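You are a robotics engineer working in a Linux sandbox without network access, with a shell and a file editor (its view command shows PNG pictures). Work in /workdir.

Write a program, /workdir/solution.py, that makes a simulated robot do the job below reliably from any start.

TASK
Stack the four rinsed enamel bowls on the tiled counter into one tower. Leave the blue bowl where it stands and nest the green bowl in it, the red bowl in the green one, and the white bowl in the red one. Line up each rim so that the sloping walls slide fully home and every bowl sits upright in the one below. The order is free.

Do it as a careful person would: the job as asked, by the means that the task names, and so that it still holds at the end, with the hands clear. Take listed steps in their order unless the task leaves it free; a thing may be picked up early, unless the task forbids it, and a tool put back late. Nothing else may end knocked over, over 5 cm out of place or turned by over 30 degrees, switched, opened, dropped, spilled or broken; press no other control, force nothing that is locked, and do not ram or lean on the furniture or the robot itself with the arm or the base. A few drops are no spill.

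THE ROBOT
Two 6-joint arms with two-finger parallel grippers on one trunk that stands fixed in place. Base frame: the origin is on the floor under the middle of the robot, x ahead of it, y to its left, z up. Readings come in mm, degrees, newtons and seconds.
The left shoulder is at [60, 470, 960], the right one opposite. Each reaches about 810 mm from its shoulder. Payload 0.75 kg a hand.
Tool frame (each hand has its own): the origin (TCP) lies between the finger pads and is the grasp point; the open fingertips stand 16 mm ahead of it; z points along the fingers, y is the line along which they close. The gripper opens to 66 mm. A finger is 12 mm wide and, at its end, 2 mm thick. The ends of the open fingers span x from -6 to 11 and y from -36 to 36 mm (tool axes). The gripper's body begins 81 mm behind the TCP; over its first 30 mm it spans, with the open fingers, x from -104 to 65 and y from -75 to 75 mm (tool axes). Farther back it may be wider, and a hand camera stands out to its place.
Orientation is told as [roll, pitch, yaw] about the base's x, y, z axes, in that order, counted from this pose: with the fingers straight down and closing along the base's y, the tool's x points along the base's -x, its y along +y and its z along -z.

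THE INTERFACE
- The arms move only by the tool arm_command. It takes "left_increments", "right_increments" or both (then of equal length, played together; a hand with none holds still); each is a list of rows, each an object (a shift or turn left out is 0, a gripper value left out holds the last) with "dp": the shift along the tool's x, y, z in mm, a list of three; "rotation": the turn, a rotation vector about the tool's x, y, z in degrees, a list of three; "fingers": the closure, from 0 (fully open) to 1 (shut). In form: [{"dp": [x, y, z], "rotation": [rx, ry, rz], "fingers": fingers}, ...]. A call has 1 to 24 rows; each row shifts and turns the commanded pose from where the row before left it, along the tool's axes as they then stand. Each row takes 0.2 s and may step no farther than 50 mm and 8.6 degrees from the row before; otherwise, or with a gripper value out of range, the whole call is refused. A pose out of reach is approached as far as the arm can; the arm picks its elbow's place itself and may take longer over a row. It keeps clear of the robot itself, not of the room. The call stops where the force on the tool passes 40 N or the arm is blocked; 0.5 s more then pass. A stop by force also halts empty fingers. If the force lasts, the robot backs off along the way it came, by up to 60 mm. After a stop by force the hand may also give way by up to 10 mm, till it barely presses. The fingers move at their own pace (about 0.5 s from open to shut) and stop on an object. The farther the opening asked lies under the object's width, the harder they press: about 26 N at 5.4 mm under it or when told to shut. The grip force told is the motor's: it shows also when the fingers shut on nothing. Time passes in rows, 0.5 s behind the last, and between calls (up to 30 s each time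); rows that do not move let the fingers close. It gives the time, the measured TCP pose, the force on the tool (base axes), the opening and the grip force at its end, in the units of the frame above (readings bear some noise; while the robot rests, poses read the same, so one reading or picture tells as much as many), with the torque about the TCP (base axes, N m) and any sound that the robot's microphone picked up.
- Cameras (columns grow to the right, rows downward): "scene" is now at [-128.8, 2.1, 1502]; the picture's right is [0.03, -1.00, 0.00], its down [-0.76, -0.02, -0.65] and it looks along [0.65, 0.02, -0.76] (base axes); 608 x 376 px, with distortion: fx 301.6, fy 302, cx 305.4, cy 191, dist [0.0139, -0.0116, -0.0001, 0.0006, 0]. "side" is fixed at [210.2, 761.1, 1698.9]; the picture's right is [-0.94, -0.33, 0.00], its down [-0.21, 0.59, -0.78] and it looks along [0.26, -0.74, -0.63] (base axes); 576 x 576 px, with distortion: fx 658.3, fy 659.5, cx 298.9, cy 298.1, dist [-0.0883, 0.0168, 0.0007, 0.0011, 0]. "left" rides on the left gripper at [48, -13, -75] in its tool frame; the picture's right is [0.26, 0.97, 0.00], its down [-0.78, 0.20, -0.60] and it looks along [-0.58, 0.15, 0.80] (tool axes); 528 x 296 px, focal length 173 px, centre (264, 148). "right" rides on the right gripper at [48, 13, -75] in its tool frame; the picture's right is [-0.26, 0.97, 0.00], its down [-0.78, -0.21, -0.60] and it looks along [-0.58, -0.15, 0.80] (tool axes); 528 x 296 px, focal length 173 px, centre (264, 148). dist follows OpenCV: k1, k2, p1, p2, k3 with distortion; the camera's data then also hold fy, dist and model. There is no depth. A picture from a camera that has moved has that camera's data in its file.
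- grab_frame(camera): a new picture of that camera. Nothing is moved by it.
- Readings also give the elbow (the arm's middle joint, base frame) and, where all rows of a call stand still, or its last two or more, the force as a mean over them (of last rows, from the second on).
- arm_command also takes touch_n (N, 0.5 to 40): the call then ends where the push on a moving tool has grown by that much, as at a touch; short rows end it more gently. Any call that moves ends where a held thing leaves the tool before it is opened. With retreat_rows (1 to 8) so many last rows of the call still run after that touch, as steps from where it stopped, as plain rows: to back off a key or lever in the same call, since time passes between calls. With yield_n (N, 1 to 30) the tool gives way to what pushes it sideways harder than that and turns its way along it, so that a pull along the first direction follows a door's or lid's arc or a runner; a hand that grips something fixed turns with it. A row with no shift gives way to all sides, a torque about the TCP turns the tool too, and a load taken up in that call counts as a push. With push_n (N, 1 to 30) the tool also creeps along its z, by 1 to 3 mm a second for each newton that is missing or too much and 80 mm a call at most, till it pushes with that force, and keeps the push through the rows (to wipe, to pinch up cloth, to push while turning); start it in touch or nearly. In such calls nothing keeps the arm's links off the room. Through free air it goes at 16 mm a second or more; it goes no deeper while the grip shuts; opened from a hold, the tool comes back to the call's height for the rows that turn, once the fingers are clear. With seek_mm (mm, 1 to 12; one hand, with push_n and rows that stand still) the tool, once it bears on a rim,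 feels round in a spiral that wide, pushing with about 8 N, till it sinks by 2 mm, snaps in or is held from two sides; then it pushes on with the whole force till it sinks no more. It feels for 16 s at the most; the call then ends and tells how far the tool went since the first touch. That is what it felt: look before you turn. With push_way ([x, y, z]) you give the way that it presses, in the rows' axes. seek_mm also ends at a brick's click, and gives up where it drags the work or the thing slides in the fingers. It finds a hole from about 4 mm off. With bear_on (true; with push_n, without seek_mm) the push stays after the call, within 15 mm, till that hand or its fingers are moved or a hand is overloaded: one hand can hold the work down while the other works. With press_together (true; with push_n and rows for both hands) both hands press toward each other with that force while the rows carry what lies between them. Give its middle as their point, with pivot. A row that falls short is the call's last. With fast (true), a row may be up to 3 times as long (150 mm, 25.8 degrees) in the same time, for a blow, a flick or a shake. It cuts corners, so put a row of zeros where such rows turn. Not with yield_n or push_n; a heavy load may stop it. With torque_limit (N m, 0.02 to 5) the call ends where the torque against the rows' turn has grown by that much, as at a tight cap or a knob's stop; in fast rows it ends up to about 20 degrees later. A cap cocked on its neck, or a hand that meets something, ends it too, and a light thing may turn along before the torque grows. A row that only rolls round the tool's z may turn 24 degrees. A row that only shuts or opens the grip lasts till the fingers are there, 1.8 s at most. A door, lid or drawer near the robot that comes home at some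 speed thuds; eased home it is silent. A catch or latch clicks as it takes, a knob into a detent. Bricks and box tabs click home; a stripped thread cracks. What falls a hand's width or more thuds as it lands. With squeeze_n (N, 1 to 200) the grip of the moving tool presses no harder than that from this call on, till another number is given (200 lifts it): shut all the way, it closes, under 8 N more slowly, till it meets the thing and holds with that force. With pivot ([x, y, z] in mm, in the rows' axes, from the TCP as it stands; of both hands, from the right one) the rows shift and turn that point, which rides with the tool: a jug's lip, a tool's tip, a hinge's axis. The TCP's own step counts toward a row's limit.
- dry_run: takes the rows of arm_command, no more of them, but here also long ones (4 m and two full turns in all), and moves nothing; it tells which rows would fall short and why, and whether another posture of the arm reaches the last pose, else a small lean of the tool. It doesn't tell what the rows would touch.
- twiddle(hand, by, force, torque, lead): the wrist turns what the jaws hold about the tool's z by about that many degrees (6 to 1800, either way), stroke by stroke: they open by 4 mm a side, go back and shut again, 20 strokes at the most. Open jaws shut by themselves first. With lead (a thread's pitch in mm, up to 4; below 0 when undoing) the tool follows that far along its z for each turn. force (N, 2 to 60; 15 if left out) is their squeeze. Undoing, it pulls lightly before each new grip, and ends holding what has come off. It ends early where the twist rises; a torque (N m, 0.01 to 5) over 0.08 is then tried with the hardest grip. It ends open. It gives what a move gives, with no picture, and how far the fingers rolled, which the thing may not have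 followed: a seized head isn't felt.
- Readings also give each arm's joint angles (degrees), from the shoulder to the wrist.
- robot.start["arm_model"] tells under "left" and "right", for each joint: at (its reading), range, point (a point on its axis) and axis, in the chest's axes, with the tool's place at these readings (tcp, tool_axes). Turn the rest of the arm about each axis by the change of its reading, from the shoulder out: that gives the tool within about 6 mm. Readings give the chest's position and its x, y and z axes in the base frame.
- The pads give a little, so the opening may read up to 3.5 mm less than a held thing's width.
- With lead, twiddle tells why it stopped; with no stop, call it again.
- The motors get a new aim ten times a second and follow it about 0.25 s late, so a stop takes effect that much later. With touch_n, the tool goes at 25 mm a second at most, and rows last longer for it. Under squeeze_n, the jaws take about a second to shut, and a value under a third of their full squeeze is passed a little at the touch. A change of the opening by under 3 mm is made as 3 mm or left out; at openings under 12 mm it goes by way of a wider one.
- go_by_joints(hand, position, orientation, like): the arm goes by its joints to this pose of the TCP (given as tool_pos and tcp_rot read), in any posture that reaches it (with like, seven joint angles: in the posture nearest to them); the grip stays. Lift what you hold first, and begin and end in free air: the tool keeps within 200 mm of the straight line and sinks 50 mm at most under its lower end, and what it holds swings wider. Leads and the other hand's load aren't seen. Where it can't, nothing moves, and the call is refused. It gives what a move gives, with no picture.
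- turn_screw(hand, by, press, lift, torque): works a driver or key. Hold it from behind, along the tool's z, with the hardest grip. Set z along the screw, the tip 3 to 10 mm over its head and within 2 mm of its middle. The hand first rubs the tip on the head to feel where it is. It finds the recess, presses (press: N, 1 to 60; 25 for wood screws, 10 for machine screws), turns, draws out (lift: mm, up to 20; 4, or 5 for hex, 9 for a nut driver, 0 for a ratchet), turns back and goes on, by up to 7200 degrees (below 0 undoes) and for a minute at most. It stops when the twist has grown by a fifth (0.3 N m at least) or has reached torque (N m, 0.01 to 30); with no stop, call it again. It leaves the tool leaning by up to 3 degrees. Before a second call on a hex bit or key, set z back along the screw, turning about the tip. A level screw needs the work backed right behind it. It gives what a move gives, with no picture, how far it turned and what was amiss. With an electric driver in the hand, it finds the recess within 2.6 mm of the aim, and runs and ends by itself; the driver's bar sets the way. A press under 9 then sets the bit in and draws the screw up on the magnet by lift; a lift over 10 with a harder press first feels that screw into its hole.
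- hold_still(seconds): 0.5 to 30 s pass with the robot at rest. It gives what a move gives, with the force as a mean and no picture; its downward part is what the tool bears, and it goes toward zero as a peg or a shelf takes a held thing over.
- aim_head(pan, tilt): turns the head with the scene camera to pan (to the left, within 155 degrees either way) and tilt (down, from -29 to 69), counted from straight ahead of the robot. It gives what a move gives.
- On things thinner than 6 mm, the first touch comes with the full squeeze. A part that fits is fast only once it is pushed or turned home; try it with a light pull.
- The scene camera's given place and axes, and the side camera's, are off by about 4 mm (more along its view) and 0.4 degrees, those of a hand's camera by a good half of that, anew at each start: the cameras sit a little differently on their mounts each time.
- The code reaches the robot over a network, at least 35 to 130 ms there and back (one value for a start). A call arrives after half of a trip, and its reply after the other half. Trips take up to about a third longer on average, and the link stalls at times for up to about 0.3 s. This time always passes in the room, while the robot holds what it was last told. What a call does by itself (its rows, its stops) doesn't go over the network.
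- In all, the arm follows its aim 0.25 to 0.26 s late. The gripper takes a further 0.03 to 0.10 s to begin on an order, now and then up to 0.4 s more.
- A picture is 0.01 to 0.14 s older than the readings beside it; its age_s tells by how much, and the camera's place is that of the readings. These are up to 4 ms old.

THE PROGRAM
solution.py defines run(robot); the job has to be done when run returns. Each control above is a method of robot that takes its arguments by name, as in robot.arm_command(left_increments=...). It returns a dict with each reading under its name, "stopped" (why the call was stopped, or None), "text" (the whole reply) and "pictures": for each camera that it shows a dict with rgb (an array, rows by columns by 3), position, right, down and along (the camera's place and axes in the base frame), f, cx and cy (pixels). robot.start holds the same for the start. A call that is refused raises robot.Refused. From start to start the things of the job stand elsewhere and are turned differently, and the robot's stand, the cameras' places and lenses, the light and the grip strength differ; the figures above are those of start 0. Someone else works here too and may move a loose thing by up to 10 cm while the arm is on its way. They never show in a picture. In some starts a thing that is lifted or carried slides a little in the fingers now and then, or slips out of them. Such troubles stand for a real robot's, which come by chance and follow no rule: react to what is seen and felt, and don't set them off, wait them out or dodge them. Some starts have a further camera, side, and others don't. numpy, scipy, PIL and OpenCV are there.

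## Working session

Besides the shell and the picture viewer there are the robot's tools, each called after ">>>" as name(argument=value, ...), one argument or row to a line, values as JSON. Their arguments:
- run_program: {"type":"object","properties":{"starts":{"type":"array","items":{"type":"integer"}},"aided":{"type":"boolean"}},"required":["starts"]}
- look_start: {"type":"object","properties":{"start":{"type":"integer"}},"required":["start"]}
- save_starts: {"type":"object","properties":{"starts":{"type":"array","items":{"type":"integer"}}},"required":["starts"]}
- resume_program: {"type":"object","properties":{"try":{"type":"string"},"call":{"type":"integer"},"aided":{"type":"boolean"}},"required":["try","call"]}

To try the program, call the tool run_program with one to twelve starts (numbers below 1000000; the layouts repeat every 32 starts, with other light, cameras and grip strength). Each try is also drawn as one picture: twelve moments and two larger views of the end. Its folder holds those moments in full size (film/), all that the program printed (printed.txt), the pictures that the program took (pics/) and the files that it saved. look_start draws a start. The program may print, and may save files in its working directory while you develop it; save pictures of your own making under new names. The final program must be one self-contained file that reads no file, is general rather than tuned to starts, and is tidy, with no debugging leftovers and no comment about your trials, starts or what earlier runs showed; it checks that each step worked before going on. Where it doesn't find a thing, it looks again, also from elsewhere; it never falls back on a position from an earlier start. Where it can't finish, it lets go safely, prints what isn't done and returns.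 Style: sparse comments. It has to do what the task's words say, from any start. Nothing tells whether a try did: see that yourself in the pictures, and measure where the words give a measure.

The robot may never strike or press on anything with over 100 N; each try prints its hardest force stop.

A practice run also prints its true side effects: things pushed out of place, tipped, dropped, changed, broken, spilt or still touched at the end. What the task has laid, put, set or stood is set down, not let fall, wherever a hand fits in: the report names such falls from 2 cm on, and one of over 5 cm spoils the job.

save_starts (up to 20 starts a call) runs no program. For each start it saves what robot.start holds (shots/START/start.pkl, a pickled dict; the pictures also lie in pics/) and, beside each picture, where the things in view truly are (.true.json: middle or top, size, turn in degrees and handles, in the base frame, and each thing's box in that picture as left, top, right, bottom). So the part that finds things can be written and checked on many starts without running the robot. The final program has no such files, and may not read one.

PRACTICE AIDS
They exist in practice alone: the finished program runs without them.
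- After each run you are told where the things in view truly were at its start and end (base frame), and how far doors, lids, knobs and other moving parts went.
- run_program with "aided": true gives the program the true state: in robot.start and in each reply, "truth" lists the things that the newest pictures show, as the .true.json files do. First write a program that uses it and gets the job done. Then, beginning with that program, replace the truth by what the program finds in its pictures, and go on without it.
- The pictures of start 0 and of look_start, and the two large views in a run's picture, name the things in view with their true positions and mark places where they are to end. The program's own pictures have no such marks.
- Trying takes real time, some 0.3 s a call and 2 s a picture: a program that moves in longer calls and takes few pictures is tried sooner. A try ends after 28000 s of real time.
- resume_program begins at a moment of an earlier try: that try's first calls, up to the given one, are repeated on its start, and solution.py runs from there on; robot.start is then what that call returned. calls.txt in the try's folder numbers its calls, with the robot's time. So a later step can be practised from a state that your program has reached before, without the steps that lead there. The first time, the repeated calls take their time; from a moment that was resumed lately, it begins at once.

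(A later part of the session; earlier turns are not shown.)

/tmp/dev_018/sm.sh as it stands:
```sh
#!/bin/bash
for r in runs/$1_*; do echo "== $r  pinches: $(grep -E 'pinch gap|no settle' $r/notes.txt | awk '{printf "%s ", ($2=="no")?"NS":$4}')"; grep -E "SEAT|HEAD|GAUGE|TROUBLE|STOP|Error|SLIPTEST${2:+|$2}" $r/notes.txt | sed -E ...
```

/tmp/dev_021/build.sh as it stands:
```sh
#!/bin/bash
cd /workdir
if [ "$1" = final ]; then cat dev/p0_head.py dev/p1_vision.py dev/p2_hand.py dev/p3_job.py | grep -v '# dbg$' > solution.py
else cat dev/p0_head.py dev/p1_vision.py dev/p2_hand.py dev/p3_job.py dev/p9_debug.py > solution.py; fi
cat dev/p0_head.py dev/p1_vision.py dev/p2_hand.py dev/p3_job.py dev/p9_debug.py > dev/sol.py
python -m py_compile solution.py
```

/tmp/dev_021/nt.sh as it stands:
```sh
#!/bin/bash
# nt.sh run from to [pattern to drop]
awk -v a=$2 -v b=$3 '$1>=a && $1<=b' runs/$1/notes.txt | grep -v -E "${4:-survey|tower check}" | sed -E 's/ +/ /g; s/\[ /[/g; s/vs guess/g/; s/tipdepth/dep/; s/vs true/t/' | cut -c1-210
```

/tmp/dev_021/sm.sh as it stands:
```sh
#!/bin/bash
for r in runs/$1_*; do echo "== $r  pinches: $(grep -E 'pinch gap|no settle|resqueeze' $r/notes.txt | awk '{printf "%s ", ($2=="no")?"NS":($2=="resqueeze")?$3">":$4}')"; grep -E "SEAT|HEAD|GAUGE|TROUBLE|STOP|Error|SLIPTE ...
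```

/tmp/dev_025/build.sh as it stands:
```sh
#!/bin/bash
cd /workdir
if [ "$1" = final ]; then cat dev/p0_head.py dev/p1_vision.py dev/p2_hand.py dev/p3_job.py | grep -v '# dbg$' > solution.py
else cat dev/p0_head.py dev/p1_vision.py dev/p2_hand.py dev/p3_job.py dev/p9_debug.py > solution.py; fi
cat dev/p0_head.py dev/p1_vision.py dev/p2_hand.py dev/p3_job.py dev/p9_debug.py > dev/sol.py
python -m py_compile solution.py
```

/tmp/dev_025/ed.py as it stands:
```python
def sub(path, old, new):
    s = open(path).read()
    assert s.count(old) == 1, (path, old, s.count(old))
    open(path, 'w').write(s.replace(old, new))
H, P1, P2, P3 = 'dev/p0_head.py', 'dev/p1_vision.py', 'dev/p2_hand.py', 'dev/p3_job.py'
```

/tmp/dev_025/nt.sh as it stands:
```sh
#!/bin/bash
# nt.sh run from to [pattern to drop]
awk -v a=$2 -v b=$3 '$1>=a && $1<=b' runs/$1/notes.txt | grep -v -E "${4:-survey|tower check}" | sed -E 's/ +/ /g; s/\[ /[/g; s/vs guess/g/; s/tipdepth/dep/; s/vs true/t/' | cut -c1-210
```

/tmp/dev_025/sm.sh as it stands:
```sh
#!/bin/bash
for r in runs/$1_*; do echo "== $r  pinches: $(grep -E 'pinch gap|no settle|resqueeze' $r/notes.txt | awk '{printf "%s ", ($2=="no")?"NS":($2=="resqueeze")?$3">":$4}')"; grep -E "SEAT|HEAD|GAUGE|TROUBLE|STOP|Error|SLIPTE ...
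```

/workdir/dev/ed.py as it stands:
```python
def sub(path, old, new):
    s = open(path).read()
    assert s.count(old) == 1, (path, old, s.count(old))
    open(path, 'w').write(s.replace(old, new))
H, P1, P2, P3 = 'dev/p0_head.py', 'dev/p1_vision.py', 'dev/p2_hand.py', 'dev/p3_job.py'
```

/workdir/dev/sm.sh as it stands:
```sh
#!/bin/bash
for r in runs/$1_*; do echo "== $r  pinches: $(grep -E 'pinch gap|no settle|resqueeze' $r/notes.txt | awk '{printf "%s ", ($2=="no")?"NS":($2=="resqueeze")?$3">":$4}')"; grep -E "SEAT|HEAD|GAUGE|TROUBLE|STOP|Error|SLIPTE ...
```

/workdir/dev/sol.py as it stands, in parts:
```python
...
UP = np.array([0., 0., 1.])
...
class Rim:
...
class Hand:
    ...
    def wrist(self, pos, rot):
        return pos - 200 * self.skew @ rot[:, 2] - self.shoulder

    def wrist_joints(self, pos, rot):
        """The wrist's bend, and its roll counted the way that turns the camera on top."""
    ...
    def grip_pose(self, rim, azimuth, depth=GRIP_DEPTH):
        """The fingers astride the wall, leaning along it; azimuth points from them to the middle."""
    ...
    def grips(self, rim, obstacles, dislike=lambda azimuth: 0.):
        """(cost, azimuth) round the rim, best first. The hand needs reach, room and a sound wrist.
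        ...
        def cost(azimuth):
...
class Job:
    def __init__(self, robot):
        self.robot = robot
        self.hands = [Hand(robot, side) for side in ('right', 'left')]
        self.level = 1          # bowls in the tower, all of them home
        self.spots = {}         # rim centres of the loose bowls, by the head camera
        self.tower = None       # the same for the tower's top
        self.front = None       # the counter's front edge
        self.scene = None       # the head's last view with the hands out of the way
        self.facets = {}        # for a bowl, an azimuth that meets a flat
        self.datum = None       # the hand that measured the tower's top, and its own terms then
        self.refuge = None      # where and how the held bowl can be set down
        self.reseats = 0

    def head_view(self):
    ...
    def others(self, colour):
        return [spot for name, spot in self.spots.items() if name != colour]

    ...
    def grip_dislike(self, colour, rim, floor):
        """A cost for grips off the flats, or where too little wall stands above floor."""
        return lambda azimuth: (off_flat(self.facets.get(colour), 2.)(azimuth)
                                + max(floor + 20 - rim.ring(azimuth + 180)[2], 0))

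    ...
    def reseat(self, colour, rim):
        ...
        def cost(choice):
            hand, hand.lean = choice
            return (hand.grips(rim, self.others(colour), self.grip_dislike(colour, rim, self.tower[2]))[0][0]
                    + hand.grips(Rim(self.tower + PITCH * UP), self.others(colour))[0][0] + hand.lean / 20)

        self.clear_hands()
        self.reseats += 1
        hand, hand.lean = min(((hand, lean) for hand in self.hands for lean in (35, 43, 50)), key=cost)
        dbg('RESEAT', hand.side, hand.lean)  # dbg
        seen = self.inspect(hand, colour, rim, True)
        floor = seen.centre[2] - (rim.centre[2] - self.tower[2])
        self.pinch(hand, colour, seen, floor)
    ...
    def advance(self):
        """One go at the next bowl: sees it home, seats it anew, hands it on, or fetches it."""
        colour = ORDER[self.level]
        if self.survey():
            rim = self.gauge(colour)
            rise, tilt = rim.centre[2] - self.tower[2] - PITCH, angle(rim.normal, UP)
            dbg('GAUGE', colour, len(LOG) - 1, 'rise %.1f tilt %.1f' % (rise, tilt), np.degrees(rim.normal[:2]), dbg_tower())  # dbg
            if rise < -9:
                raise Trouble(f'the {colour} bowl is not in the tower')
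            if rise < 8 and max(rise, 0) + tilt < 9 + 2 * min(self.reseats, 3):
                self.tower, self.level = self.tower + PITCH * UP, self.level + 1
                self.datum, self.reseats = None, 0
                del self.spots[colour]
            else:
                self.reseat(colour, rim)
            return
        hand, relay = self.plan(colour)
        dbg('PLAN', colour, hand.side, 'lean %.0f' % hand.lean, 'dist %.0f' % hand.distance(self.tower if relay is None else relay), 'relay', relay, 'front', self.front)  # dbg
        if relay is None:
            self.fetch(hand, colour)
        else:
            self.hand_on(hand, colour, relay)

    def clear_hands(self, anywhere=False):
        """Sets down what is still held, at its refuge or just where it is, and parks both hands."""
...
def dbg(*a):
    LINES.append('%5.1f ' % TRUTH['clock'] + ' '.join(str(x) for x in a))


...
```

```bash
cd /workdir && dev/nt.sh 027_start32 20 260 'survey|tower check|stage' | cut -c1-175; dev/sm.sh 027 RESEAT | grep -E "==|GAUGE|RESEAT|SLIPT" | cut -c1-160 | tail -n +14
```

```text
 20.1 grip green az 76 miss [0. 1.7 -1.3] d 448 J [-37.6 36.8 -104.2]
 21.3 pinch gap 3.2
 22.6 look 4 green g [-2.4 4.9 -0.5] n [1.6 1.5] sup 47 dep 14.6 gap 3.2 | t [8.3 3.4 -1.5] tilt 2 yaw 36.0
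 24.0 look 6 green g [-0.3 0.7 0.2] n [0.9 0.6] sup 46 dep 14.9 gap 3.2 | t [8.7 2.9 -2.3] tilt 1 yaw 38.0
 25.4 look 7 green g [-0.2 -0.4 0.5] n [2.4 1.2] sup 44 dep 15.8 gap 3.2 | t [8.7 3.6 -1.6] tilt 3 yaw 38.0
 25.4 SLIPTEST green row 0 from [561.7 -160.3 1058.4] az 77 tower [499.9 12.9 981. ] front 430.0
 28.9 STOP [516.3 -53.7 1099. ] 0.0 6.8 [-4.9, -5.6, -4.2]
 28.9 TROUBLE stopped in row 9 (right hand): the held thing left the tool; the commanded pose is now the measured one
 41.6 look 9 green g [-6.2 1.4 13. ] n [-8.6 22.7] sup 50 dep -26.5 gap 65.9 | t [2.3 17.3 -4.4] tilt 28 yaw 14.0
 41.6 GAUGE green 9 rise 13.0 tilt 25.0 [-8.6 22.7] TRUE (503,12,981 t0 y21) (507,-2,1010 t28 y14)
 45.9 RESEAT right 50
 49.9 look 10 green g [13.2 2.6 -2.1] n [-8.4 24.3] sup 62 dep -37.5 gap 65.9 | t [3.4 16.4 -3.1] tilt 28 yaw 14.0
 53.5 look 11 green g [-2.1 2.7 -3. ] n [-7.9 23.5] sup 47 dep -46.0 gap 40.0 | t [1. 21.9 -3.7] tilt 28 yaw 14.0
 55.5 look 12 green g [-1.4 -2.5 1.8] n [-8.5 24.1] sup 57 dep 9.3 gap 40.0 | t [-0.4 19.4 -1.9] tilt 28 yaw 14.0
 57.6 grip green az 115 miss [2.1 1.2 -0. ] d 556 J [-36.2 52.9 -147. ]
 59.0 pinch gap 5.4
 64.3 look 13 green g [9.7 8.7 3.4] n [-7.3 22.3] sup 57 dep -44.7 gap 40.5 | t [5.5 20.3 1.5] tilt 26 yaw 7.0
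 66.4 look 14 green g [-2.7 -2.5 -0.1] n [-8.2 22.5] sup 65 dep 5.5 gap 40.5 | t [2.8 17.7 1.4] tilt 26 yaw 7.0
 67.6 grip green az 92 miss [1.4 1.9 0.1] d 561 J [-56.9 66.3 -114.4]
 68.8 pinch gap 5.4
 72.1 TROUBLE no firm grip on the green bowl
 80.9 look 16 green g [-4.6 4.5 13.6] n [-6.9 22.4] sup 51 dep -20.0 gap 65.9 | t [3.2 16.2 -3.8] tilt 26 yaw 6.0
 80.9 GAUGE green 16 rise 13.6 tilt 24.2 [-6.9 22.4] TRUE (507,25,981 t0 y39) (512,13,1010 t26 y6)
 85.2 RESEAT right 50
 89.2 look 17 green g [17. 7.4 -5.6] n [-4.3 23.4] sup 65 dep -42.5 gap 65.9 | t [8.1 20.2 -5.9] tilt 26 yaw 6.0
 92.6 look 18 green g [-1.9 -1.3 -0. ] n [-7.8 23. ] sup 53 dep -36.6 gap 40.0 | t [8.4 20.9 -3.7] tilt 26 yaw 6.0
 94.6 look 19 green g [-6.1 -3.8 1.5] n [-9.6 23. ] sup 55 dep 11.4 gap 40.0 | t [2.3 17. -2.2] tilt 26 yaw 6.0
 95.9 grip green az 106 miss [1.7 2.9 -1.1] d 565 J [-44.4 58.8 -133.9]
 97.1 pinch gap 7.3
102.1 look 20 green g [7.2 13.3 -5.5] n [-6.4 23.5] sup 55 dep -41.2 gap 40.2 | t [7.6 23.4 -7.7] tilt 25 yaw 2.0
104.2 look 21 green g [-7.1 -5.4 4.2] n [-8.1 23.8] sup 52 dep 18.5 gap 40.2 | t [0.5 18. -3.5] tilt 25 yaw 2.0
107.4 no settle [-7.6 -8. -1.5] d 570 J [-29.7 57. -153.3]
109.0 TROUBLE no firm grip on the green bowl
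118.2 look 23 green g [-4.1 3.8 13.4] n [-6.7 22.4] sup 53 dep -17.2 gap 65.9 | t [3.5 16.4 -4.1] tilt 25 yaw 2.0
118.2 GAUGE green 23 rise 13.4 tilt 24.0 [-6.7 22.4] TRUE (508,32,981 t0 y36) (514,20,1010 t25 y2)
122.5 RESEAT right 50
126.6 look 24 green g [12.4 2.9 -2.9] n [-6.7 21.8] sup 55 dep -40.2 gap 65.9 | t [3.8 15.8 -3.6] tilt 25 yaw 2.0
130.2 look 25 green g [1.6 5.9 -7. ] n [-4.1 24.7] sup 53 dep -36.5 gap 40.0 | t [5.5 20.8 -11.4] tilt 25 yaw 2.0
132.3 look 26 green g [3.2 3.3 -3.8] n [-4.6 23.4] sup 50 dep 6.4 gap 40.0 | t [8.7 24. -15.2] tilt 25 yaw 2.0
136.7 no settle [-12.8 -13.6 0.5] d 567 J [-27.1 54. -153.6]
140.8 look 27 green g [0.3 -7.7 12.4] n [-6.4 23.7] sup 54 dep -22.7 gap 40.0 | t [8.9 16.4 -2.9] tilt 25 yaw 2.0
142.8 look 28 green g [20.2 3.2 -14.7] n [-9.1 18.7] sup 50 dep -12.9 gap 40.0 | t [29.1 19.6 -17.5] tilt 25 yaw 2.0
142.8 no settle [-27.7 -16.6 29.4] d 570 J [-60.2 74.7 -107.5]
144.8 TROUBLE no firm grip on the green bowl
153.4 look 30 green g [-3.9 4. 12.8] n [-6.9 23.1] sup 51 dep -15.5 gap 65.9 | t [3.8 16.8 -4.6] tilt 26 yaw 0.0
153.4 GAUGE green 30 rise 12.8 tilt 24.9 [-6.9 23.1] TRUE (508,29,981 t0 y35) (513,17,1010 t26 y0)
157.7 RESEAT right 50
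161.7 look 31 green g [12.5 2.9 -3. ] n [-6.6 23. ] sup 62 dep -40.2 gap 65.9 | t [4.2 16.2 -4.2] tilt 26 yaw 0.0
165.4 look 32 green g [1.5 5.2 -5.9] n [-4.8 25. ] sup 52 dep -36.8 gap 40.0 | t [5.9 21.3 -10.1] tilt 26 yaw 0.0
167.4 look 33 green g [-3.9 -2.8 3.9] n [-6.5 25.2] sup 48 dep 18.4 gap 40.0 | t [2. 18.6 -6.3] tilt 26 yaw 0.0
170.3 no settle [-7.7 -8.8 -0.3] d 571 J [-29.7 57.7 -154.4]
174.2 look 34 green g [5.1 -2.2 6. ] n [-7.5 24.4] sup 54 dep -30.1 gap 40.0 | t [7.1 16.4 -0.2] tilt 26 yaw 0.0
176.2 look 35 green g [18.8 1.8 -15. ] n [-10.4 19.4] sup 51 dep -13.7 gap 40.0 | t [26. 18.2 -15.2] tilt 26 yaw 0.0
176.2 no settle [-24.8 -11.8 29. ] d 572 J [-61. 76.2 -108.8]
178.3 TROUBLE no firm grip on the green bowl
186.9 look 37 green g [-4. 4.2 13.1] n [-6.9 22.9] sup 52 dep -14.3 gap 65.9 | t [4. 16.9 -4.3] tilt 26 yaw 0.0
186.9 GAUGE green 37 rise 13.1 tilt 24.6 [-6.9 22.9] TRUE (508,29,981 t0 y35) (513,17,1010 t26 y0)
191.2 RESEAT right 50
195.2 look 38 green g [14.7 5.7 -4.2] n [-5.2 24. ] sup 57 dep -35.6 gap 65.9 | t [6.5 19.1 -5.1] tilt 26 yaw 0.0
198.8 look 39 green g [1.4 -1.8 5.1] n [-8.2 23.1] sup 52 dep -28.4 gap 40.0 | t [9.1 19.3 2. ] tilt 26 yaw 0.0
200.9 look 40 green g [0. -1.3 -3.1] n [-10.3 22.4] sup 53 dep 4.9 gap 40.0 | t [9.1 18. -1.2] tilt 26 yaw 0.0
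205.3 no settle [-7. -11.4 0.7] d 567 J [-62.9 74.1 -104.7]
209.1 look 41 green g [-1.1 6.8 -8.9] n [-5.9 23.4] sup 52 dep -42.7 gap 40.0 | t [8. 24.8 -10.1] tilt 26 yaw 0.0
211.2 look 42 green g [1.5 -0.2 -4.2] n [-7. 21.4] sup 46 dep 7.6 gap 40.0 | t [9.5 24.6 -14.3] tilt 26 yaw 0.0
215.6 no settle [-8.9 -10.4 -2.8] d 565 J [-28.9 52.9 -151.6]
217.3 TROUBLE no firm grip on the green bowl
226.3 look 44 green g [-3.7 2.9 11.9] n [-7.9 20.8] sup 52 dep -19.5 gap 65.9 | t [2.5 15.9 -4.6] tilt 24 yaw 39.0
226.3 GAUGE green 44 rise 11.9 tilt 22.9 [-7.9 20.8] TRUE (508,29,981 t0 y35) (514,18,1009 t24 y39)
230.6 RESEAT right 50
234.6 look 45 green g [12.5 2.6 -2.6] n [-7.8 20.2] sup 55 dep -43.0 gap 65.9 | t [2.9 15. -3.7] tilt 24 yaw 39.0
238.3 look 46 green g [-1.4 2.4 -4.3] n [-7.2 22.6] sup 47 dep -42.0 gap 40.0 | t [1.7 16.4 -8.9] tilt 24 yaw 39.0
240.3 look 47 green g [-2.1 -0.1 4. ] n [-7.5 23.6] sup 53 dep 9.6 gap 40.0 | t [-0.4 16.3 -4.9] tilt 24 yaw 39.0
241.6 grip green az 118 miss [1. -1.2 0.3] d 569 J [-29.6 53.7 -152.8]
242.8 pinch gap 3.2
245.0 look 48 green g [0.1 1.2 -2. ] n [-0.8 2.7] sup 49 dep 12.2 gap 3.2 | t [6.2 5. -2.4] tilt 2 yaw 15.0
251.1 look 49 green g [-2.3 -1.2 3.2] n [1.6 -0.8] sup 44 dep 12.3 gap 3.2 | t [8.5 3.2 -2.2] tilt 2 yaw 16.0
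251.1 SEAT green az 94 [4. -3.7 20.3] tilt 1.7 [1.6 -0.8] give [-2.7 -1.7] lag [9.5 -3.9 25.9] [2.0, -3.9, 9.6] TRUE (506,30,983 t4 y38) (506,27,1015 t2 y16)
253.8 look 50 green g [0.2 -0.1 -1.6] n [-1.2 3. ] sup 42 dep 13.5 gap 3.2 | t [6.4 3. 1.6] tilt 2 yaw 37.0
260.0 look 51 green g [-0.5 0. 2.5] n [-0.9 -0.1] sup 46 dep 13.4 gap 3.2 | t [7.1 1.3 1.5] tilt 0 yaw 37.0
260.0 SEAT green az 74 [0.9 -1.5 4.9] tilt 1.0 [-0.9 -0.1] give [-1.7 -0.7] lag [3. -2. 12.] [-7.8, -14.9, 1.2] TRUE (504,31,981 t0 y37) (505,31,996 t0 y37)
230.6 RESEAT right 50
273.1 GAUGE green 53 rise 0.4 tilt 1.4 [-0.2 -1.4] TRUE (504,31,981 t0 y37) (505,31,996 t0 y37)
295.4 SLIPTEST red row 1 from [551.8 211.1 1070.6] az -73 tower [503. 32.7 996. ] 
310.9 GAUGE red 63 rise 5.7 tilt 4.3 [1.4 -4. ] TRUE (505,32,981 t0 y31) (505,31,996 t0 y31) (505,33,1014 t4 y31)
314.8 RESEAT left 35
361.3 GAUGE red 72 rise 3.2 tilt 0.8 [0.4 -0.7] TRUE (503,32,981 t0 y30) (503,32,996 t0 y30) (503,32,1011 t0 y30)
396.9 SLIPTEST white row 2 from [541.2 -149.2 1095. ] az 85 tower [503.2 33.4 1011. ] 
414.4 GAUGE white 84 rise 1.6 tilt 0.6 [0.1 0.6] TRUE (504,32,981 t0 y30) (504,32,996 t0 y30) (504,32,1011 t0 y30) (504,32,1027 t1 y30)
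== runs/027_start36  pinches: 3.0 3.8 NS 3.8 3.0 3.8 
 26.2 SLIPTEST green row 0 from [496.4 -184.6 1064.1] az 78 tower [523.6 -5. 981. ] 
 49.9 GAUGE green 12 rise 1.3 tilt 1.8 [-0.1 -1.8] TRUE (532,-1,981 t0 y10) (532,-1,996 t1 y10)
 73.5 SLIPTEST red row 1 from [568.9 165.7 1070.2] az -82 tower [527. -5.6 996. ] 
 91.5 GAUGE red 24 rise 11.9 tilt 27.7 [-1. -26.6] TRUE (532,-2,981 t0 y8) (532,-2,996 t0 y8) (533,10,1028 t28 y8)
 95.5 RESEAT left 50
141.9 GAUGE red 33 rise 1.0 tilt 0.7 [-0.7 0.2] TRUE (536,-5,981 t0 y14) (536,-5,996 t0 y14) (536,-5,1012 t2 y14)
168.0 SLIPTEST white row 1 from [537.2 -190.3 1090.9] az 74 tower [534. -9.2 1011. ] 
185.4 GAUGE white 43 rise 12.5 tilt 28.0 [-6.7 26. ] TRUE (536,-6,981 t0 y13) (536,-6,996 t0 y13) (536,-6,1011 t0 y13) (539,-18,1043 t27 y10)
189.6 RESEAT right 50
223.3 GAUGE white 50 rise 2.4 tilt 2.2 [-0. -2.2] TRUE (535,-7,981 t0 y15) (535,-7,996 t0 y15) (535,-7,1011 t0 y15) (535,-7,1027 t2 y15)
== runs/027_start39  pinches: 3.1 3.1 3.5 8.0 3.1 
 27.3 SLIPTEST green row 3 from [419.9 -165.3 1066.4] az 87 tower [458.6 13.6 981. ] 
 59.2 GAUGE green 13 rise 1.0 tilt 0.7 [-0.3 -0.6] TRUE (484,15,981 t0 y16) (484,15,996 t1 y16)
 82.3 SLIPTEST red row 0 from [518.5 199.6 1076.3] az -79 tower [462.5 14.6 996. ] 
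105.3 GAUGE red 26 rise 0.9 tilt 1.1 [0.6 -1. ] TRUE (466,36,981 t0 y16) (466,36,996 t0 y16) (467,35,1011 t1 y16)
132.9 SLIPTEST white row 1 from [490.9 -136.2 1092.8] az 79 tower [446.9 34.7 1011. ] 
173.2 SLIPTEST white row 3 from [467.1 -150.1 1095.7] az 61 tower [446.9 34.7 1011. ] 
197.9 GAUGE white 48 rise 2.5 tilt 4.5 [0.2 -4.5] TRUE (459,34,981 t0 y17) (459,34,996 t0 y17) (459,34,1011 t0 y17) (459,35,1028 t3 y17)
== runs/027_start43  pinches: 4.0 6.2 3.2 3.5 3.2 
 25.1 SLIPTEST green row 1 from [601.3 -135.5 1045.4] az 78 tower [488.8 15.6 981. ] 
 56.1 GAUGE green 13 rise 1.3 tilt 0.7 [-0.2 -0.6] TRUE (493,17,981 t0 y15) (493,17,996 t1 y15)
 86.5 SLIPTEST red row 0 from [553. 184.1 1073.2] az -91 tower [486.8 16.6 996. ] 
109.7 GAUGE red 28 rise 0.1 tilt 0.5 [0.5 -0. ] TRUE (491,21,981 t0 y17) (491,21,996 t1 y17) (491,21,1011 t1 y17)
137.3 SLIPTEST white row 2 from [544.2 -152.8 1089. ] az 79 tower [487.8 22. 1011. ] 
153.5 GAUGE white 38 rise 10.6 tilt 17.6 [-2.4 17.1] TRUE (491,22,981 t0 y17) (491,22,996 t1 y17) (492,22,1011 t1 y17) (492,14,1038 t18 y18)
157.5 RESEAT right 50
189.6 GAUGE white 45 rise 2.5 tilt 2.4 [-2.1 1. ] TRUE (494,22,981 t0 y15) (494,22,996 t0 y15) (495,22,1011 t0 y15) (495,21,1029 t3 y15)
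== runs/027_start48  pinches: 7.7 3.5 3.2 5.9 8.1 5.1 3.2 
 33.8 SLIPTEST green row 1 from [587. -183.4 1048.5] az 86 tower [544. -6.8 981. ] 
 56.7 GAUGE green 14 rise 1.2 tilt 1.2 [-0.7 -0.9] TRUE (544,-12,981 t0 y10) (544,-11,996 t1 y10)
 79.5 SLIPTEST red row 1 from [489.3 181.4 1080.8] az -84 tower [551.4 -7.5 996. ] 
110.3 GAUGE red 28 rise 0.4 tilt 1.3 [1. -0.9] TRUE (544,-14,981 t0 y12) (544,-13,996 t0 y12) (544,-13,1011 t0 y12)
162.7 SLIPTEST white row 3 from [521.8 -182.2 1085. ] az 78 tower [552.7 -8.8 1011. ] 
193.3 GAUGE white 48 rise 0.5 tilt 0.2 [-0. -0.2] TRUE (551,-13,981 t0 y13) (550,-12,996 t0 y13) (550,-13,1011 t0 y13) (550,-13,1027 t1 y13)
== runs/027_start53  pinches: 8.2 5.4 3.1 6.5 5.4 3.1 5.4 3.1 
 48.1 SLIPTEST green row 1 from [432.3 -140.5 1066.9] az 78 tower [504.1 32. 981. ] 
 89.7 GAUGE green 19 rise 1.0 tilt 0.8 [-0.6 -0.5] TRUE (514,37,981 t0 y36) (514,37,997 t1 y36)
132.3 SLIPTEST red row 0 from [427.5 208.9 1083.6] az -74 tower [510.4 30.4 996. ] 
155.1 GAUGE red 36 rise -0.5 tilt 1.8 [0.8 -1.6] TRUE (507,52,981 t0 y5) (507,52,996 t0 y5) (507,52,1011 t0 y5)
193.0 SLIPTEST white row 3 from [502.5 -145.9 1091.1] az 79 tower [504.6 45.2 1011. ] 
226.7 GAUGE white 52 rise 0.7 tilt 0.4 [-0.4 0. ] TRUE (513,61,981 t0 y39) (513,61,996 t0 y39) (513,60,1011 t0 y39) (513,60,1026 t0 y39)
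```

```bash
cd /workdir && python - <<'EOF'
import sys; sys.path.insert(0,'dev')
from ed import *
sub(P3, "        self.reseats = 0\n", "        self.reseats = []       # the hands that have had a go at the bowl caught in the tower\n")
sub(P3, '''self.others(colour))[0][0] + hand.lean / 20)

        self.clear_hands()
        self.reseats += 1
        hand, hand.lean = min(((hand, lean) for hand in self.hands for lean in (35, 43, 50)), key=cost)
''', '''self.others(colour))[0][0]
                    + hand.lean / 20 + 8 * self.reseats.count(hand))

        self.clear_hands()
        hand, hand.lean = min(((hand, lean) for hand in self.hands for lean in (25, 35, 43, 50)), key=cost)
        dbg('reseat costs', [[round(cost((h, l))) for l in (25, 35, 43, 50)] for h in self.hands]); hand, hand.lean = min(((hand, lean) for hand in self.hands for lean in (25, 35, 43, 50)), key=cost)  # dbg
        self.reseats.append(hand)
''')
sub(P3, "min(self.reseats, 3)", "min(len(self.reseats), 3)")
sub(P3, "self.datum, self.reseats = None, 0", "self.datum, self.reseats = None, []")
EOF
dev/build.sh
cat > dev/t_res.py <<'EOF'
import numpy as np,sys,pickle
sys.path.insert(0,'dev'); import sol
from sol import *
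class R: start={s+k:v for s in('left','right') for k,v in(('_tcp_rot',[0,0,0]),('_tool_pos',[0,0,0]))}
job=Job(R)
for tower,n in (((505,12),(-8,23)),((505,12),(-8,-23)),((505,12),(23,0)),((505,12),(-23,0)),((560,7),(-5,25)),((560,7),(-5,-25)),((600,-30),(-5,25)),((600,-30),(-5,-25)),((630,30),(-5,-25)),((630,30),(-5,25))):
    job.tower=np.array([*tower,981.]); nn=np.radians(n); nn=np.r_[nn,np.sqrt(1-nn@nn)]
    rim=Rim(job.tower+[0,0,28]+8*nn*[1,1,0],nn); print(tower,n)
    for h in job.hands:
        out=[]
        for l in (15,25,35,43,50):
            h.lean=l; c,az=h.grips(rim,[],job.grip_dislike('green',rim,981.))[0]; p=h.grip_pose(rim,az)
            out.append('%d: %.0f+%.0f az%d d%d b%d r%d'%(l,c,h.grips(Rim(job.tower+15*UP),[])[0][0],az,np.linalg.norm(h.wrist(*p)),*h.wrist_joints(*p)))
        print('    ',h.side[0],' | '.join(out))
EOF
python dev/t_res.py
```

```text
(505, 12) (-8, 23)
     r 15: 43+17 az69 d631 b107 r118 | 25: 32+3 az83 d611 b99 r132 | 35: 19+0 az93 d585 b78 r131 | 43: 3+0 az95 d562 b67 r124 | 50: 0+0 az93 d543 b62 r113
     l 15: 13+5 az-7 d553 b68 r35 | 25: 18+0 az-19 d553 b71 r41 | 35: 21+0 az-29 d551 b72 r43 | 43: 22+0 az-35 d550 b74 r43 | 50: 9+0 az-135 d466 b29 r-77
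(505, 12) (-8, -23)
     r 15: 17+17 az17 d552 b64 r42 | 25: 20+3 az29 d550 b65 r47 | 35: 23+0 az37 d551 b67 r47 | 43: 24+0 az43 d548 b69 r46 | 50: 8+0 az137 d482 b28 r-79
     l 15: 34+5 az-68 d613 b107 r118 | 25: 23+0 az-82 d593 b90 r125 | 35: 6+0 az-90 d567 b74 r125 | 43: 0+0 az-92 d544 b65 r118 | 50: 0+0 az-92 d525 b60 r109
(505, 12) (23, 0)
     r 15: 51+17 az77 d648 b111 r119 | 25: 41+3 az89 d629 b104 r131 | 35: 28+0 az97 d602 b89 r138 | 43: 16+0 az103 d579 b70 r143 | 50: 2+0 az105 d558 b58 r141
     l 15: 44+5 az-75 d634 b112 r119 | 25: 34+0 az-89 d615 b104 r133 | 35: 21+0 az-95 d588 b82 r139 | 43: 5+0 az-101 d565 b67 r143 | 50: 0+0 az-93 d549 b62 r127
(505, 12) (-23, 0)
     r 15: 0+17 az93 d533 b49 r127 | 25: 0+3 az93 d507 b40 r110 | 35: 0+0 az93 d485 b36 r87 | 43: 0+0 az93 d472 b38 r68 | 50: 0+0 az93 d463 b42 r54
     l 15: 0+5 az-92 d515 b46 r125 | 25: 0+0 az-92 d489 b38 r107 | 35: 0+0 az-92 d468 b35 r83 | 43: 0+0 az-92 d454 b38 r64 | 50: 0+0 az-92 d445 b43 r50
(560, 7) (-5, 25)
     r 15: 64+33 az65 d672 b108 r119 | 25: 53+23 az79 d652 b100 r132 | 35: 39+7 az87 d626 b91 r139 | 43: 28+0 az91 d603 b80 r137 | 50: 17+0 az95 d581 b65 r131
     l 15: 18+29 az-28 d554 b58 r65 | 25: 21+18 az-36 d554 b59 r64 | 35: 23+2 az-44 d549 b58 r61 | 43: 24+0 az-46 d553 b61 r56 | 50: 20+0 az-124 d494 b22 r-89
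(560, 7) (-5, -25)
     r 15: 21+33 az35 d554 b55 r72 | 25: 23+23 az43 d552 b54 r70 | 35: 24+7 az47 d552 b56 r63 | 43: 24+0 az51 d551 b57 r58 | 50: 22+0 az123 d499 b19 r-89
     l 15: 59+29 az-65 d662 b108 r119 | 25: 48+18 az-79 d642 b100 r132 | 35: 34+2 az-87 d616 b91 r139 | 43: 23+0 az-91 d592 b75 r133 | 50: 10+0 az-97 d571 b62 r131
(600, -30) (-5, 25)
     r 15: 63+36 az61 d670 b106 r118 | 25: 52+26 az75 d650 b98 r132 | 35: 38+11 az85 d624 b89 r140 | 43: 27+1 az87 d601 b77 r135 | 50: 16+0 az91 d580 b63 r129
     l 15: 41+54 az-58 d579 b53 r104 | 25: 30+44 az-80 d564 b39 r126 | 35: 26+32 az-82 d547 b28 r110 | 43: 26+22 az-78 d542 b29 r81 | 50: 26+11 az-80 d536 b29 r64
(600, -30) (-5, -25)
     r 15: 22+36 az36 d557 b55 r81 | 25: 23+26 az44 d551 b52 r79 | 35: 24+11 az46 d553 b54 r69 | 43: 24+1 az50 d549 b54 r63 | 50: 24+0 az52 d549 b56 r57
     l 15: 84+54 az-65 d712 b106 r118 | 25: 73+44 az-79 d692 b98 r132 | 35: 59+32 az-89 d666 b89 r140 | 43: 48+22 az-91 d643 b82 r140 | 50: 38+11 az-95 d622 b75 r142
(630, 30) (-5, -25)
     r 15: 52+65 az55 d602 b65 r101 | 25: 45+54 az79 d587 b46 r125 | 35: 33+42 az89 d569 b29 r129 | 43: 28+32 az83 d559 b27 r96 | 50: 27+24 az83 d553 b27 r74
     l 15: 72+47 az-61 d689 b104 r120 | 25: 61+37 az-73 d669 b97 r131 | 35: 48+24 az-83 d643 b87 r140 | 43: 37+13 az-85 d620 b80 r140 | 50: 26+2 az-91 d600 b67 r138
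(630, 30) (-5, 25)
     r 15: 93+65 az63 d730 b105 r118 | 25: 82+54 az77 d711 b97 r131 | 35: 69+42 az87 d685 b88 r140 | 43: 57+32 az89 d662 b81 r140 | 50: 47+24 az93 d641 b74 r142
     l 15: 32+47 az-53 d569 b53 r106 | 25: 26+37 az-75 d553 b38 r128 | 35: 25+24 az-61 d549 b41 r87 | 43: 25+13 az-59 d551 b45 r72 | 50: 25+2 az-61 d548 b46 r63
```

```bash
cd /workdir && cat dev/p0_head.py && cat dev/p2_hand.py
```

```text
"""Nests the green, red and white bowls in the blue one.

The head camera finds the bowls. A leaning hand, its camera on top, pinches a bowl's wall and
measures rims from close by: where to grip, how the bowl hangs, and how deep it has sunk.
"""
import cv2
import numpy as np
from scipy.optimize import least_squares
from scipy.spatial.transform import Rotation

UP = np.array([0., 0., 1.])
ORDER = ('blue', 'green', 'red', 'white')
HUE = {'blue': (-1, 0, 1), 'green': (-1, 1, 0), 'red': (1, -1, 0), 'white': (0, 0, 1)}   # weights of r, g, b

COUNTER_Z = 920.
APRON = 100.            # height of the counter's tiled front
BOWL_HEIGHT = 61.
RIM_Z = COUNTER_Z + BOWL_HEIGHT
RIM_R = 75.
PROFILE = np.array([[RIM_R, 0.], [71., 15.], [67., 28.], [52., 46.], [32., 61.]])  # radius, depth
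WALL = 13.              # the upper wall's slope from upright
FACET = 40.             # the wall has a flat every so many degrees; nested flats must line up
SHIFTS = (20, 10, 20, 5, 20, 10)    # turns, one after another, that try out all of a facet
PITCH = 15.             # rim to rim when a bowl is fully home; twice that on crossed flats
LANE = 200.             # so far behind the counter's front a carried bowl clears the appliances

GRIP_R = 68.8
GRIP_DEPTH = 13.
REACH = 570.            # shoulder to wrist
FAR = 715.              # shoulder to a level bowl in the hand
BARRED = 1e3            # the cost of what can't be done
FINGERTIP = np.array([-3., 0., 16.])
FINGER = np.array([[-5, -1, 20], [10, -1, 20], [-5, 3, 20], [10, 3, 20], [-18, -1, -75],
                   [32, -1, -60], [32, -1, -42], [31, 26, -42], [25, 30, -75], [-18, 30, -75.]])
HAND_BALLS = np.array([[-80, 0, -114, 31], [3, 58, -92, 30], [3, -58, -92, 30], [0, 0, -160, 45],
                       [3, 22, 8, 9], [3, -22, 8, 9], [8, 34, -50, 24], [8, -34, -50, 24.]])


class Trouble(Exception):
    """A step didn't work."""


def unit(v):
    return v / np.linalg.norm(v)


def heading(degrees):
    a = np.radians(degrees)
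    return np.stack([np.cos(a), np.sin(a), 0. * a], -1)


def bearing(v):
    return np.degrees(np.arctan2(v[1], v[0]))


def flat(v):
    return np.hypot(v[..., 0], v[..., 1])


def wrap(a, period=360.):
    return (a + period / 2) % period - period / 2


def ramp(x, low, high):
    return np.clip((x - low) / (high - low), 0, 1)


def turn(degrees):
    return Rotation.from_rotvec(np.radians(degrees)).as_matrix()


def turn_of(matrix):
    return np.degrees(Rotation.from_matrix(matrix).as_rotvec())


def angle(a, b):
    return np.degrees(np.arctan2(np.linalg.norm(np.cross(a, b)), a @ b))


def swing(a, b):
    """The shortest turn that takes direction a to b."""
    axis = np.cross(a, b)
    return turn(axis / (np.linalg.norm(axis) + 1e-12) * angle(a, b))


class Rim:
    def __init__(self, centre, normal=UP):
        self.centre, self.normal = np.array(centre, float), np.array(normal, float)

    def ring(self, angles, radius=RIM_R, depth=0.):
        return self.centre + (radius * heading(angles) - depth * UP) @ swing(UP, self.normal).T



class Hand:
    """One arm. A pose is (position, rotation matrix), with the wrist's known skew taken out."""

    def __init__(self, robot, side):
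        self.robot, self.side, self.state = robot, side, robot.start
        self.sign = 1 if side == 'right' else -1
        self.shoulder = np.array([60., -470. * self.sign, 960.])
        self.reach = REACH
        self.skew = np.eye(3)   # from the true orientation to the one that the motors tell
        self.aim = self.told()
        self.lean = 35.
        self.load = None        # the held bowl's rim, in the tool frame
        self.firm = False       # the held bowl sits deep in the fingers
        self.astride = False    # the fingers may be down in a bowl
        self.parked = False

    def told(self):
        rot = Rotation.from_euler('xyz', self.state[self.side + '_tcp_rot'], degrees=True)
        return np.array(self.state[self.side + '_tool_pos']), rot.as_matrix() * [-1, 1, -1]

    def pose(self):
        pos, rot = self.told()
        return pos, self.skew.T @ rot

    def lag(self):
        return self.told()[0] - self.aim[0]

    def give(self):
        """The turn by which the wrist falls short of its aim."""
        return self.pose()[1] @ self.aim[1].T @ self.skew

    def gap(self):
        return self.state[self.side + '_finger_gap']

    def distance(self, point):
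        return flat(point - self.shoulder)

    def wrist(self, pos, rot):
        return pos - 200 * self.skew @ rot[:, 2] - self.shoulder

    def wrist_joints(self, pos, rot):
        """The wrist's bend, and its roll counted the way that turns the camera on top."""
        wrist, rot = self.wrist(pos, rot), self.skew @ rot
        length = np.linalg.norm(wrist)
        slope = np.arcsin(wrist[2] / length) - np.arccos(min((length - 3500 / length) / 600, 1))
        forearm = np.cos(slope) * heading(bearing(wrist)) + np.sin(slope) * UP
        hinge = rot.T @ np.cross(forearm, rot[:, 2])
        roll = np.degrees(np.arctan2(-self.sign * hinge[0], hinge[1]))
        return angle(forearm, rot[:, 2]), (roll + 90) % 360 - 90

    def drawn_in(self, pos, rot):
        wrist = self.wrist(pos, rot)
        excess = flat(wrist) - np.sqrt(max(self.reach ** 2 - wrist[2] ** 2, 0))
        return pos - max(excess, 0) * heading(bearing(wrist)), rot

    def send(self, rows):
        self.parked = False
        for i in range(0, len(rows), 24):
            try:
                self.state = self.robot.arm_command(**{self.side + '_increments': rows[i:i + 24]})
            except self.robot.Refused:
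                self.aim = self.told()
                raise
            if self.state['stopped']:
                dbg('STOP', self.told()[0], self.gap(), self.state[self.side + '_finger_force'], self.state[self.side + '_force'])  # dbg
                self.aim = self.told()
                stretched = np.linalg.norm(self.wrist(*self.pose())) > self.reach - 15
                if stretched and 'force' in self.state['stopped']:  # there friction reads as force
                    self.reach = max(self.reach - 8, REACH - 24)
                raise Trouble(self.state['stopped'])

    def move(self, *poses, step=40., degrees=7., gap=None):
        rows = []
        for pose in poses:
            pos, rot = self.aim[0], self.skew.T @ self.aim[1]
            goal = self.drawn_in(*pose)
            shift, spin = goal[0] - pos, turn_of(goal[1] @ rot.T)
            count = int(max(np.linalg.norm(shift) / step, np.linalg.norm(spin) / degrees)) + 1
            for part in np.arange(1, count + 1) / count:
                to_pos, to_rot = self.drawn_in(pos + part * shift, turn(part * spin) @ rot)
                at_pos, at_rot = self.aim
                dp = at_rot.T @ (to_pos - at_pos)
                dp *= min(1, 49 / (np.linalg.norm(dp) + 1e-9))
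                self.aim = at_pos + at_rot @ dp, self.skew @ to_rot
                rows.append({'dp': dp.tolist(), 'rotation': turn_of(at_rot.T @ self.aim[1]).tolist()})
        if gap is not None:
            rows[0]['fingers'] = 1 - gap / 66
        self.send(rows)

    def nudge(self, *shifts, spin=np.eye(3)):
        self.move(*((self.aim[0] + shift, spin @ self.skew.T @ self.aim[1]) for shift in shifts), step=15)

    def settle(self, pos, rot):
        """Makes up for the joints' friction; the height comes last and from above."""
        for count in range(7):
            at_pos, at_rot = self.pose()
            miss, spin = pos - at_pos, rot @ at_rot.T
            if count < 3 and (flat(miss) > 4.5 or np.linalg.norm(turn_of(spin)) > 2.5):
                self.nudge(miss * [1, 1, 0], spin=spin)
            elif miss[2] < -1.5:
                self.nudge(miss[2] * UP)
            elif miss[2] > 3.5:
                self.nudge((miss[2] + 40) * UP, (miss[2] + 4) * UP)
            else:
                return flat(miss) < 9
        return False

    def fingers(self, gap):
        self.send([{'fingers': 1 - gap / 66}, {}])

    def view(self):
        picture = dict(self.robot.grab_frame(camera=self.side)['pictures'][self.side])
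        pos, rot = self.pose()
        picture['position'] = pos + self.skew.T @ (picture['position'] - pos)
        for name in ('right', 'down', 'along'):
            picture[name] = self.skew.T @ picture[name]
        finger = FINGER + [0, self.gap() / 2, 0]
        return View(picture, [pos + finger * [1, k, 1] @ rot.T for k in (1, -1)])

    def look(self, colour, guess, span, known):
        """Measures a rim. One whose tilt is known also tells how the wrist is skewed."""
        rim = self.view().measure(colour, guess, span)
        dbg_look(self, colour, guess, rim, span)  # dbg
        if (rim is None or angle(rim.normal, guess.normal) > (13 if known else 30)
                or abs(rim.centre[2] - guess.centre[2]) > 32):
            raise Trouble(f'the {colour} bowl is not seen standing where it was')
        if not known:
            return rim
        pos, skew = self.pose()[0], swing(guess.normal, rim.normal)
        self.skew = self.skew @ skew
        return Rim(pos + skew.T @ (rim.centre - pos), guess.normal)

    def grip_pose(self, rim, azimuth, depth=GRIP_DEPTH):
        """The fingers astride the wall, leaning along it; azimuth points from them to the middle."""
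        inward, wall = heading(azimuth), np.radians(WALL)
        down = np.sin(wall) * inward - np.cos(wall) * UP
        across = -self.sign * (np.cos(wall) * inward + np.sin(wall) * UP)
        ahead = np.cross(across, down)
        rot = np.c_[ahead, across, down] @ turn([0, self.lean, 0])
        pos = -GRIP_R * inward + depth / np.cos(wall) * down + 5 * ahead - rot @ FINGERTIP
        tilt = swing(UP, rim.normal)
        return rim.centre + tilt @ pos, tilt @ rot

    def carry_pose(self, centre, azimuth, normal=UP):
        """The held bowl at centre and facing along normal, or as nearly so as reach allows."""
        rot = self.grip_pose(Rim(centre), azimuth)[1]
        rot = swing(rot @ self.load.normal, normal) @ rot
        axis = heading(bearing(centre - self.shoulder) - 90)
        for tilt in np.arange(0, 14.1, 0.5):
            pose = centre - turn(tilt * axis) @ rot @ self.load.centre, turn(tilt * axis) @ rot
            if np.linalg.norm(self.wrist(*pose)) <= self.reach:
                break
        return pose

    @staticmethod
    def room(pos, rot, obstacles):
        """The hand's clearance from bowls with these rim centres."""
        balls = pos + HAND_BALLS[:, :3] @ rot.T
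        return min([(np.hypot(np.maximum(flat(balls - top) - RIM_R, 0),
                              np.maximum(balls[:, 2] - top[2], 0)) - HAND_BALLS[:, 3]).min()
                    for top in obstacles], default=99.)

    def grips(self, rim, obstacles, dislike=lambda azimuth: 0.):
        """(cost, azimuth) round the rim, best first. The hand needs reach, room and a sound wrist.
        A bowl that slips rolls toward the fingers, so these had better be beside it than in front."""
        def cost(azimuth):
            pos, rot = self.grip_pose(rim, azimuth)
            bend, roll = self.wrist_joints(pos, rot)
            housing = pos + rot @ HAND_BALLS[0, :3]
            stretch = max(np.linalg.norm(self.wrist(pos, rot)) - self.reach + 22, 0)
            room = self.room(pos, rot, obstacles)
            return (stretch * min(stretch, 30) / 60
                    + max(roll - 150, 0) ** 2 / 12 + max(28 - bend, 0) / 2
                    + max(22 - room, 0) / 2 + BARRED * (room < 1)
                    + max(housing[0] - rim.centre[0], 0) / 4
                    + abs(self.sign * (azimuth - facing) - 46) / 25 + 2.5 * heading(azimuth)[0] ** 2
                    + dislike(azimuth))

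        facing = bearing(rim.centre - self.shoulder)
        return sorted((cost(azimuth), azimuth) for azimuth in facing + self.sign * np.arange(-40, 91., 2))

    def best_azimuth(self, *arguments):
        return self.grips(*arguments)[0][1]

    def take(self, rim):
        pos, rot = self.pose()
        self.load = Rim(rot.T @ (rim.centre - pos), rot.T @ rim.normal)
        self.firm = (self.load.centre - FINGERTIP) @ self.load.normal > 7 and self.gap() < 5

    def held(self):
        pos, rot = self.pose()
        return Rim(pos + rot @ self.load.centre, rot @ self.load.normal)

    def check_load(self, colour):
        """Measures how the bowl hangs in the fingers, and gives its rim. Only half of that shows,
        so the fit is tied to a wall between the fingertips, near where they gripped it."""
        def grip(rim):
            tip = pos + rot @ FINGERTIP - rim.centre
            depth = -tip @ rim.normal
            out = np.linalg.norm(tip + depth * rim.normal) + np.tan(np.radians(WALL)) * depth - 69.5
            along = tip @ unit(np.cross(rim.normal, rot[:, 1]))
            return np.array([depth / 12, out / 4, along / 9])

        if self.gap() < 1.5:
            raise Trouble(f'the {colour} bowl slipped out')
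        guess, view, (pos, rot) = self.held(), self.view(), self.pose()
        before = grip(guess) * [1, 0, 1]
        rim = view.measure(colour, guess, 25, (lambda rim: grip(rim) - before) if self.gap() < 4.5 else None)
        dbg_look(self, colour, guess, rim, 25)  # dbg
        if rim is None:
            self.firm = self.firm and self.gap() < 4.5 and view.fills(colour, guess)
        elif np.linalg.norm(rim.centre - guess.centre) > 40 or angle(rim.normal, guess.normal) > 15:
            self.firm = False
        else:
            self.take(rim)
        return rim or guess

    def withdraw(self):
        pos, rot = self.pose()
        self.move((pos + 60 * UP - 25 * rot[:, 2], rot), step=18)
        self.astride = False

    def let_go(self):
        pos, rot = self.pose()
        self.move((pos + UP, rot))      # stop pressing first
        self.load = None
        self.fingers(max(self.gap(), 18))   # a wider outer finger would push the bowl below
        self.withdraw()

    def put_down(self, rim_height):
        """Sinks till something bears the held bowl, and lets go."""
        while self.lag()[2] < 10 and self.held().centre[2] - self.lag()[2] > rim_height - 22:
            self.nudge(-5 * UP)
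        dbg('set down lag', self.lag(), self.held().centre[2] - rim_height)  # dbg
        self.let_go()

    def park(self):
        if not self.parked:
            self.skew, self.lean = np.eye(3), 20.
            pos, rot = self.pose()
            self.move((np.r_[pos[:2], max(pos[2], 1120)], rot),
                      self.grip_pose(Rim([340, -520 * self.sign, 1150]), 20 * self.sign))
            self.parked = True
```

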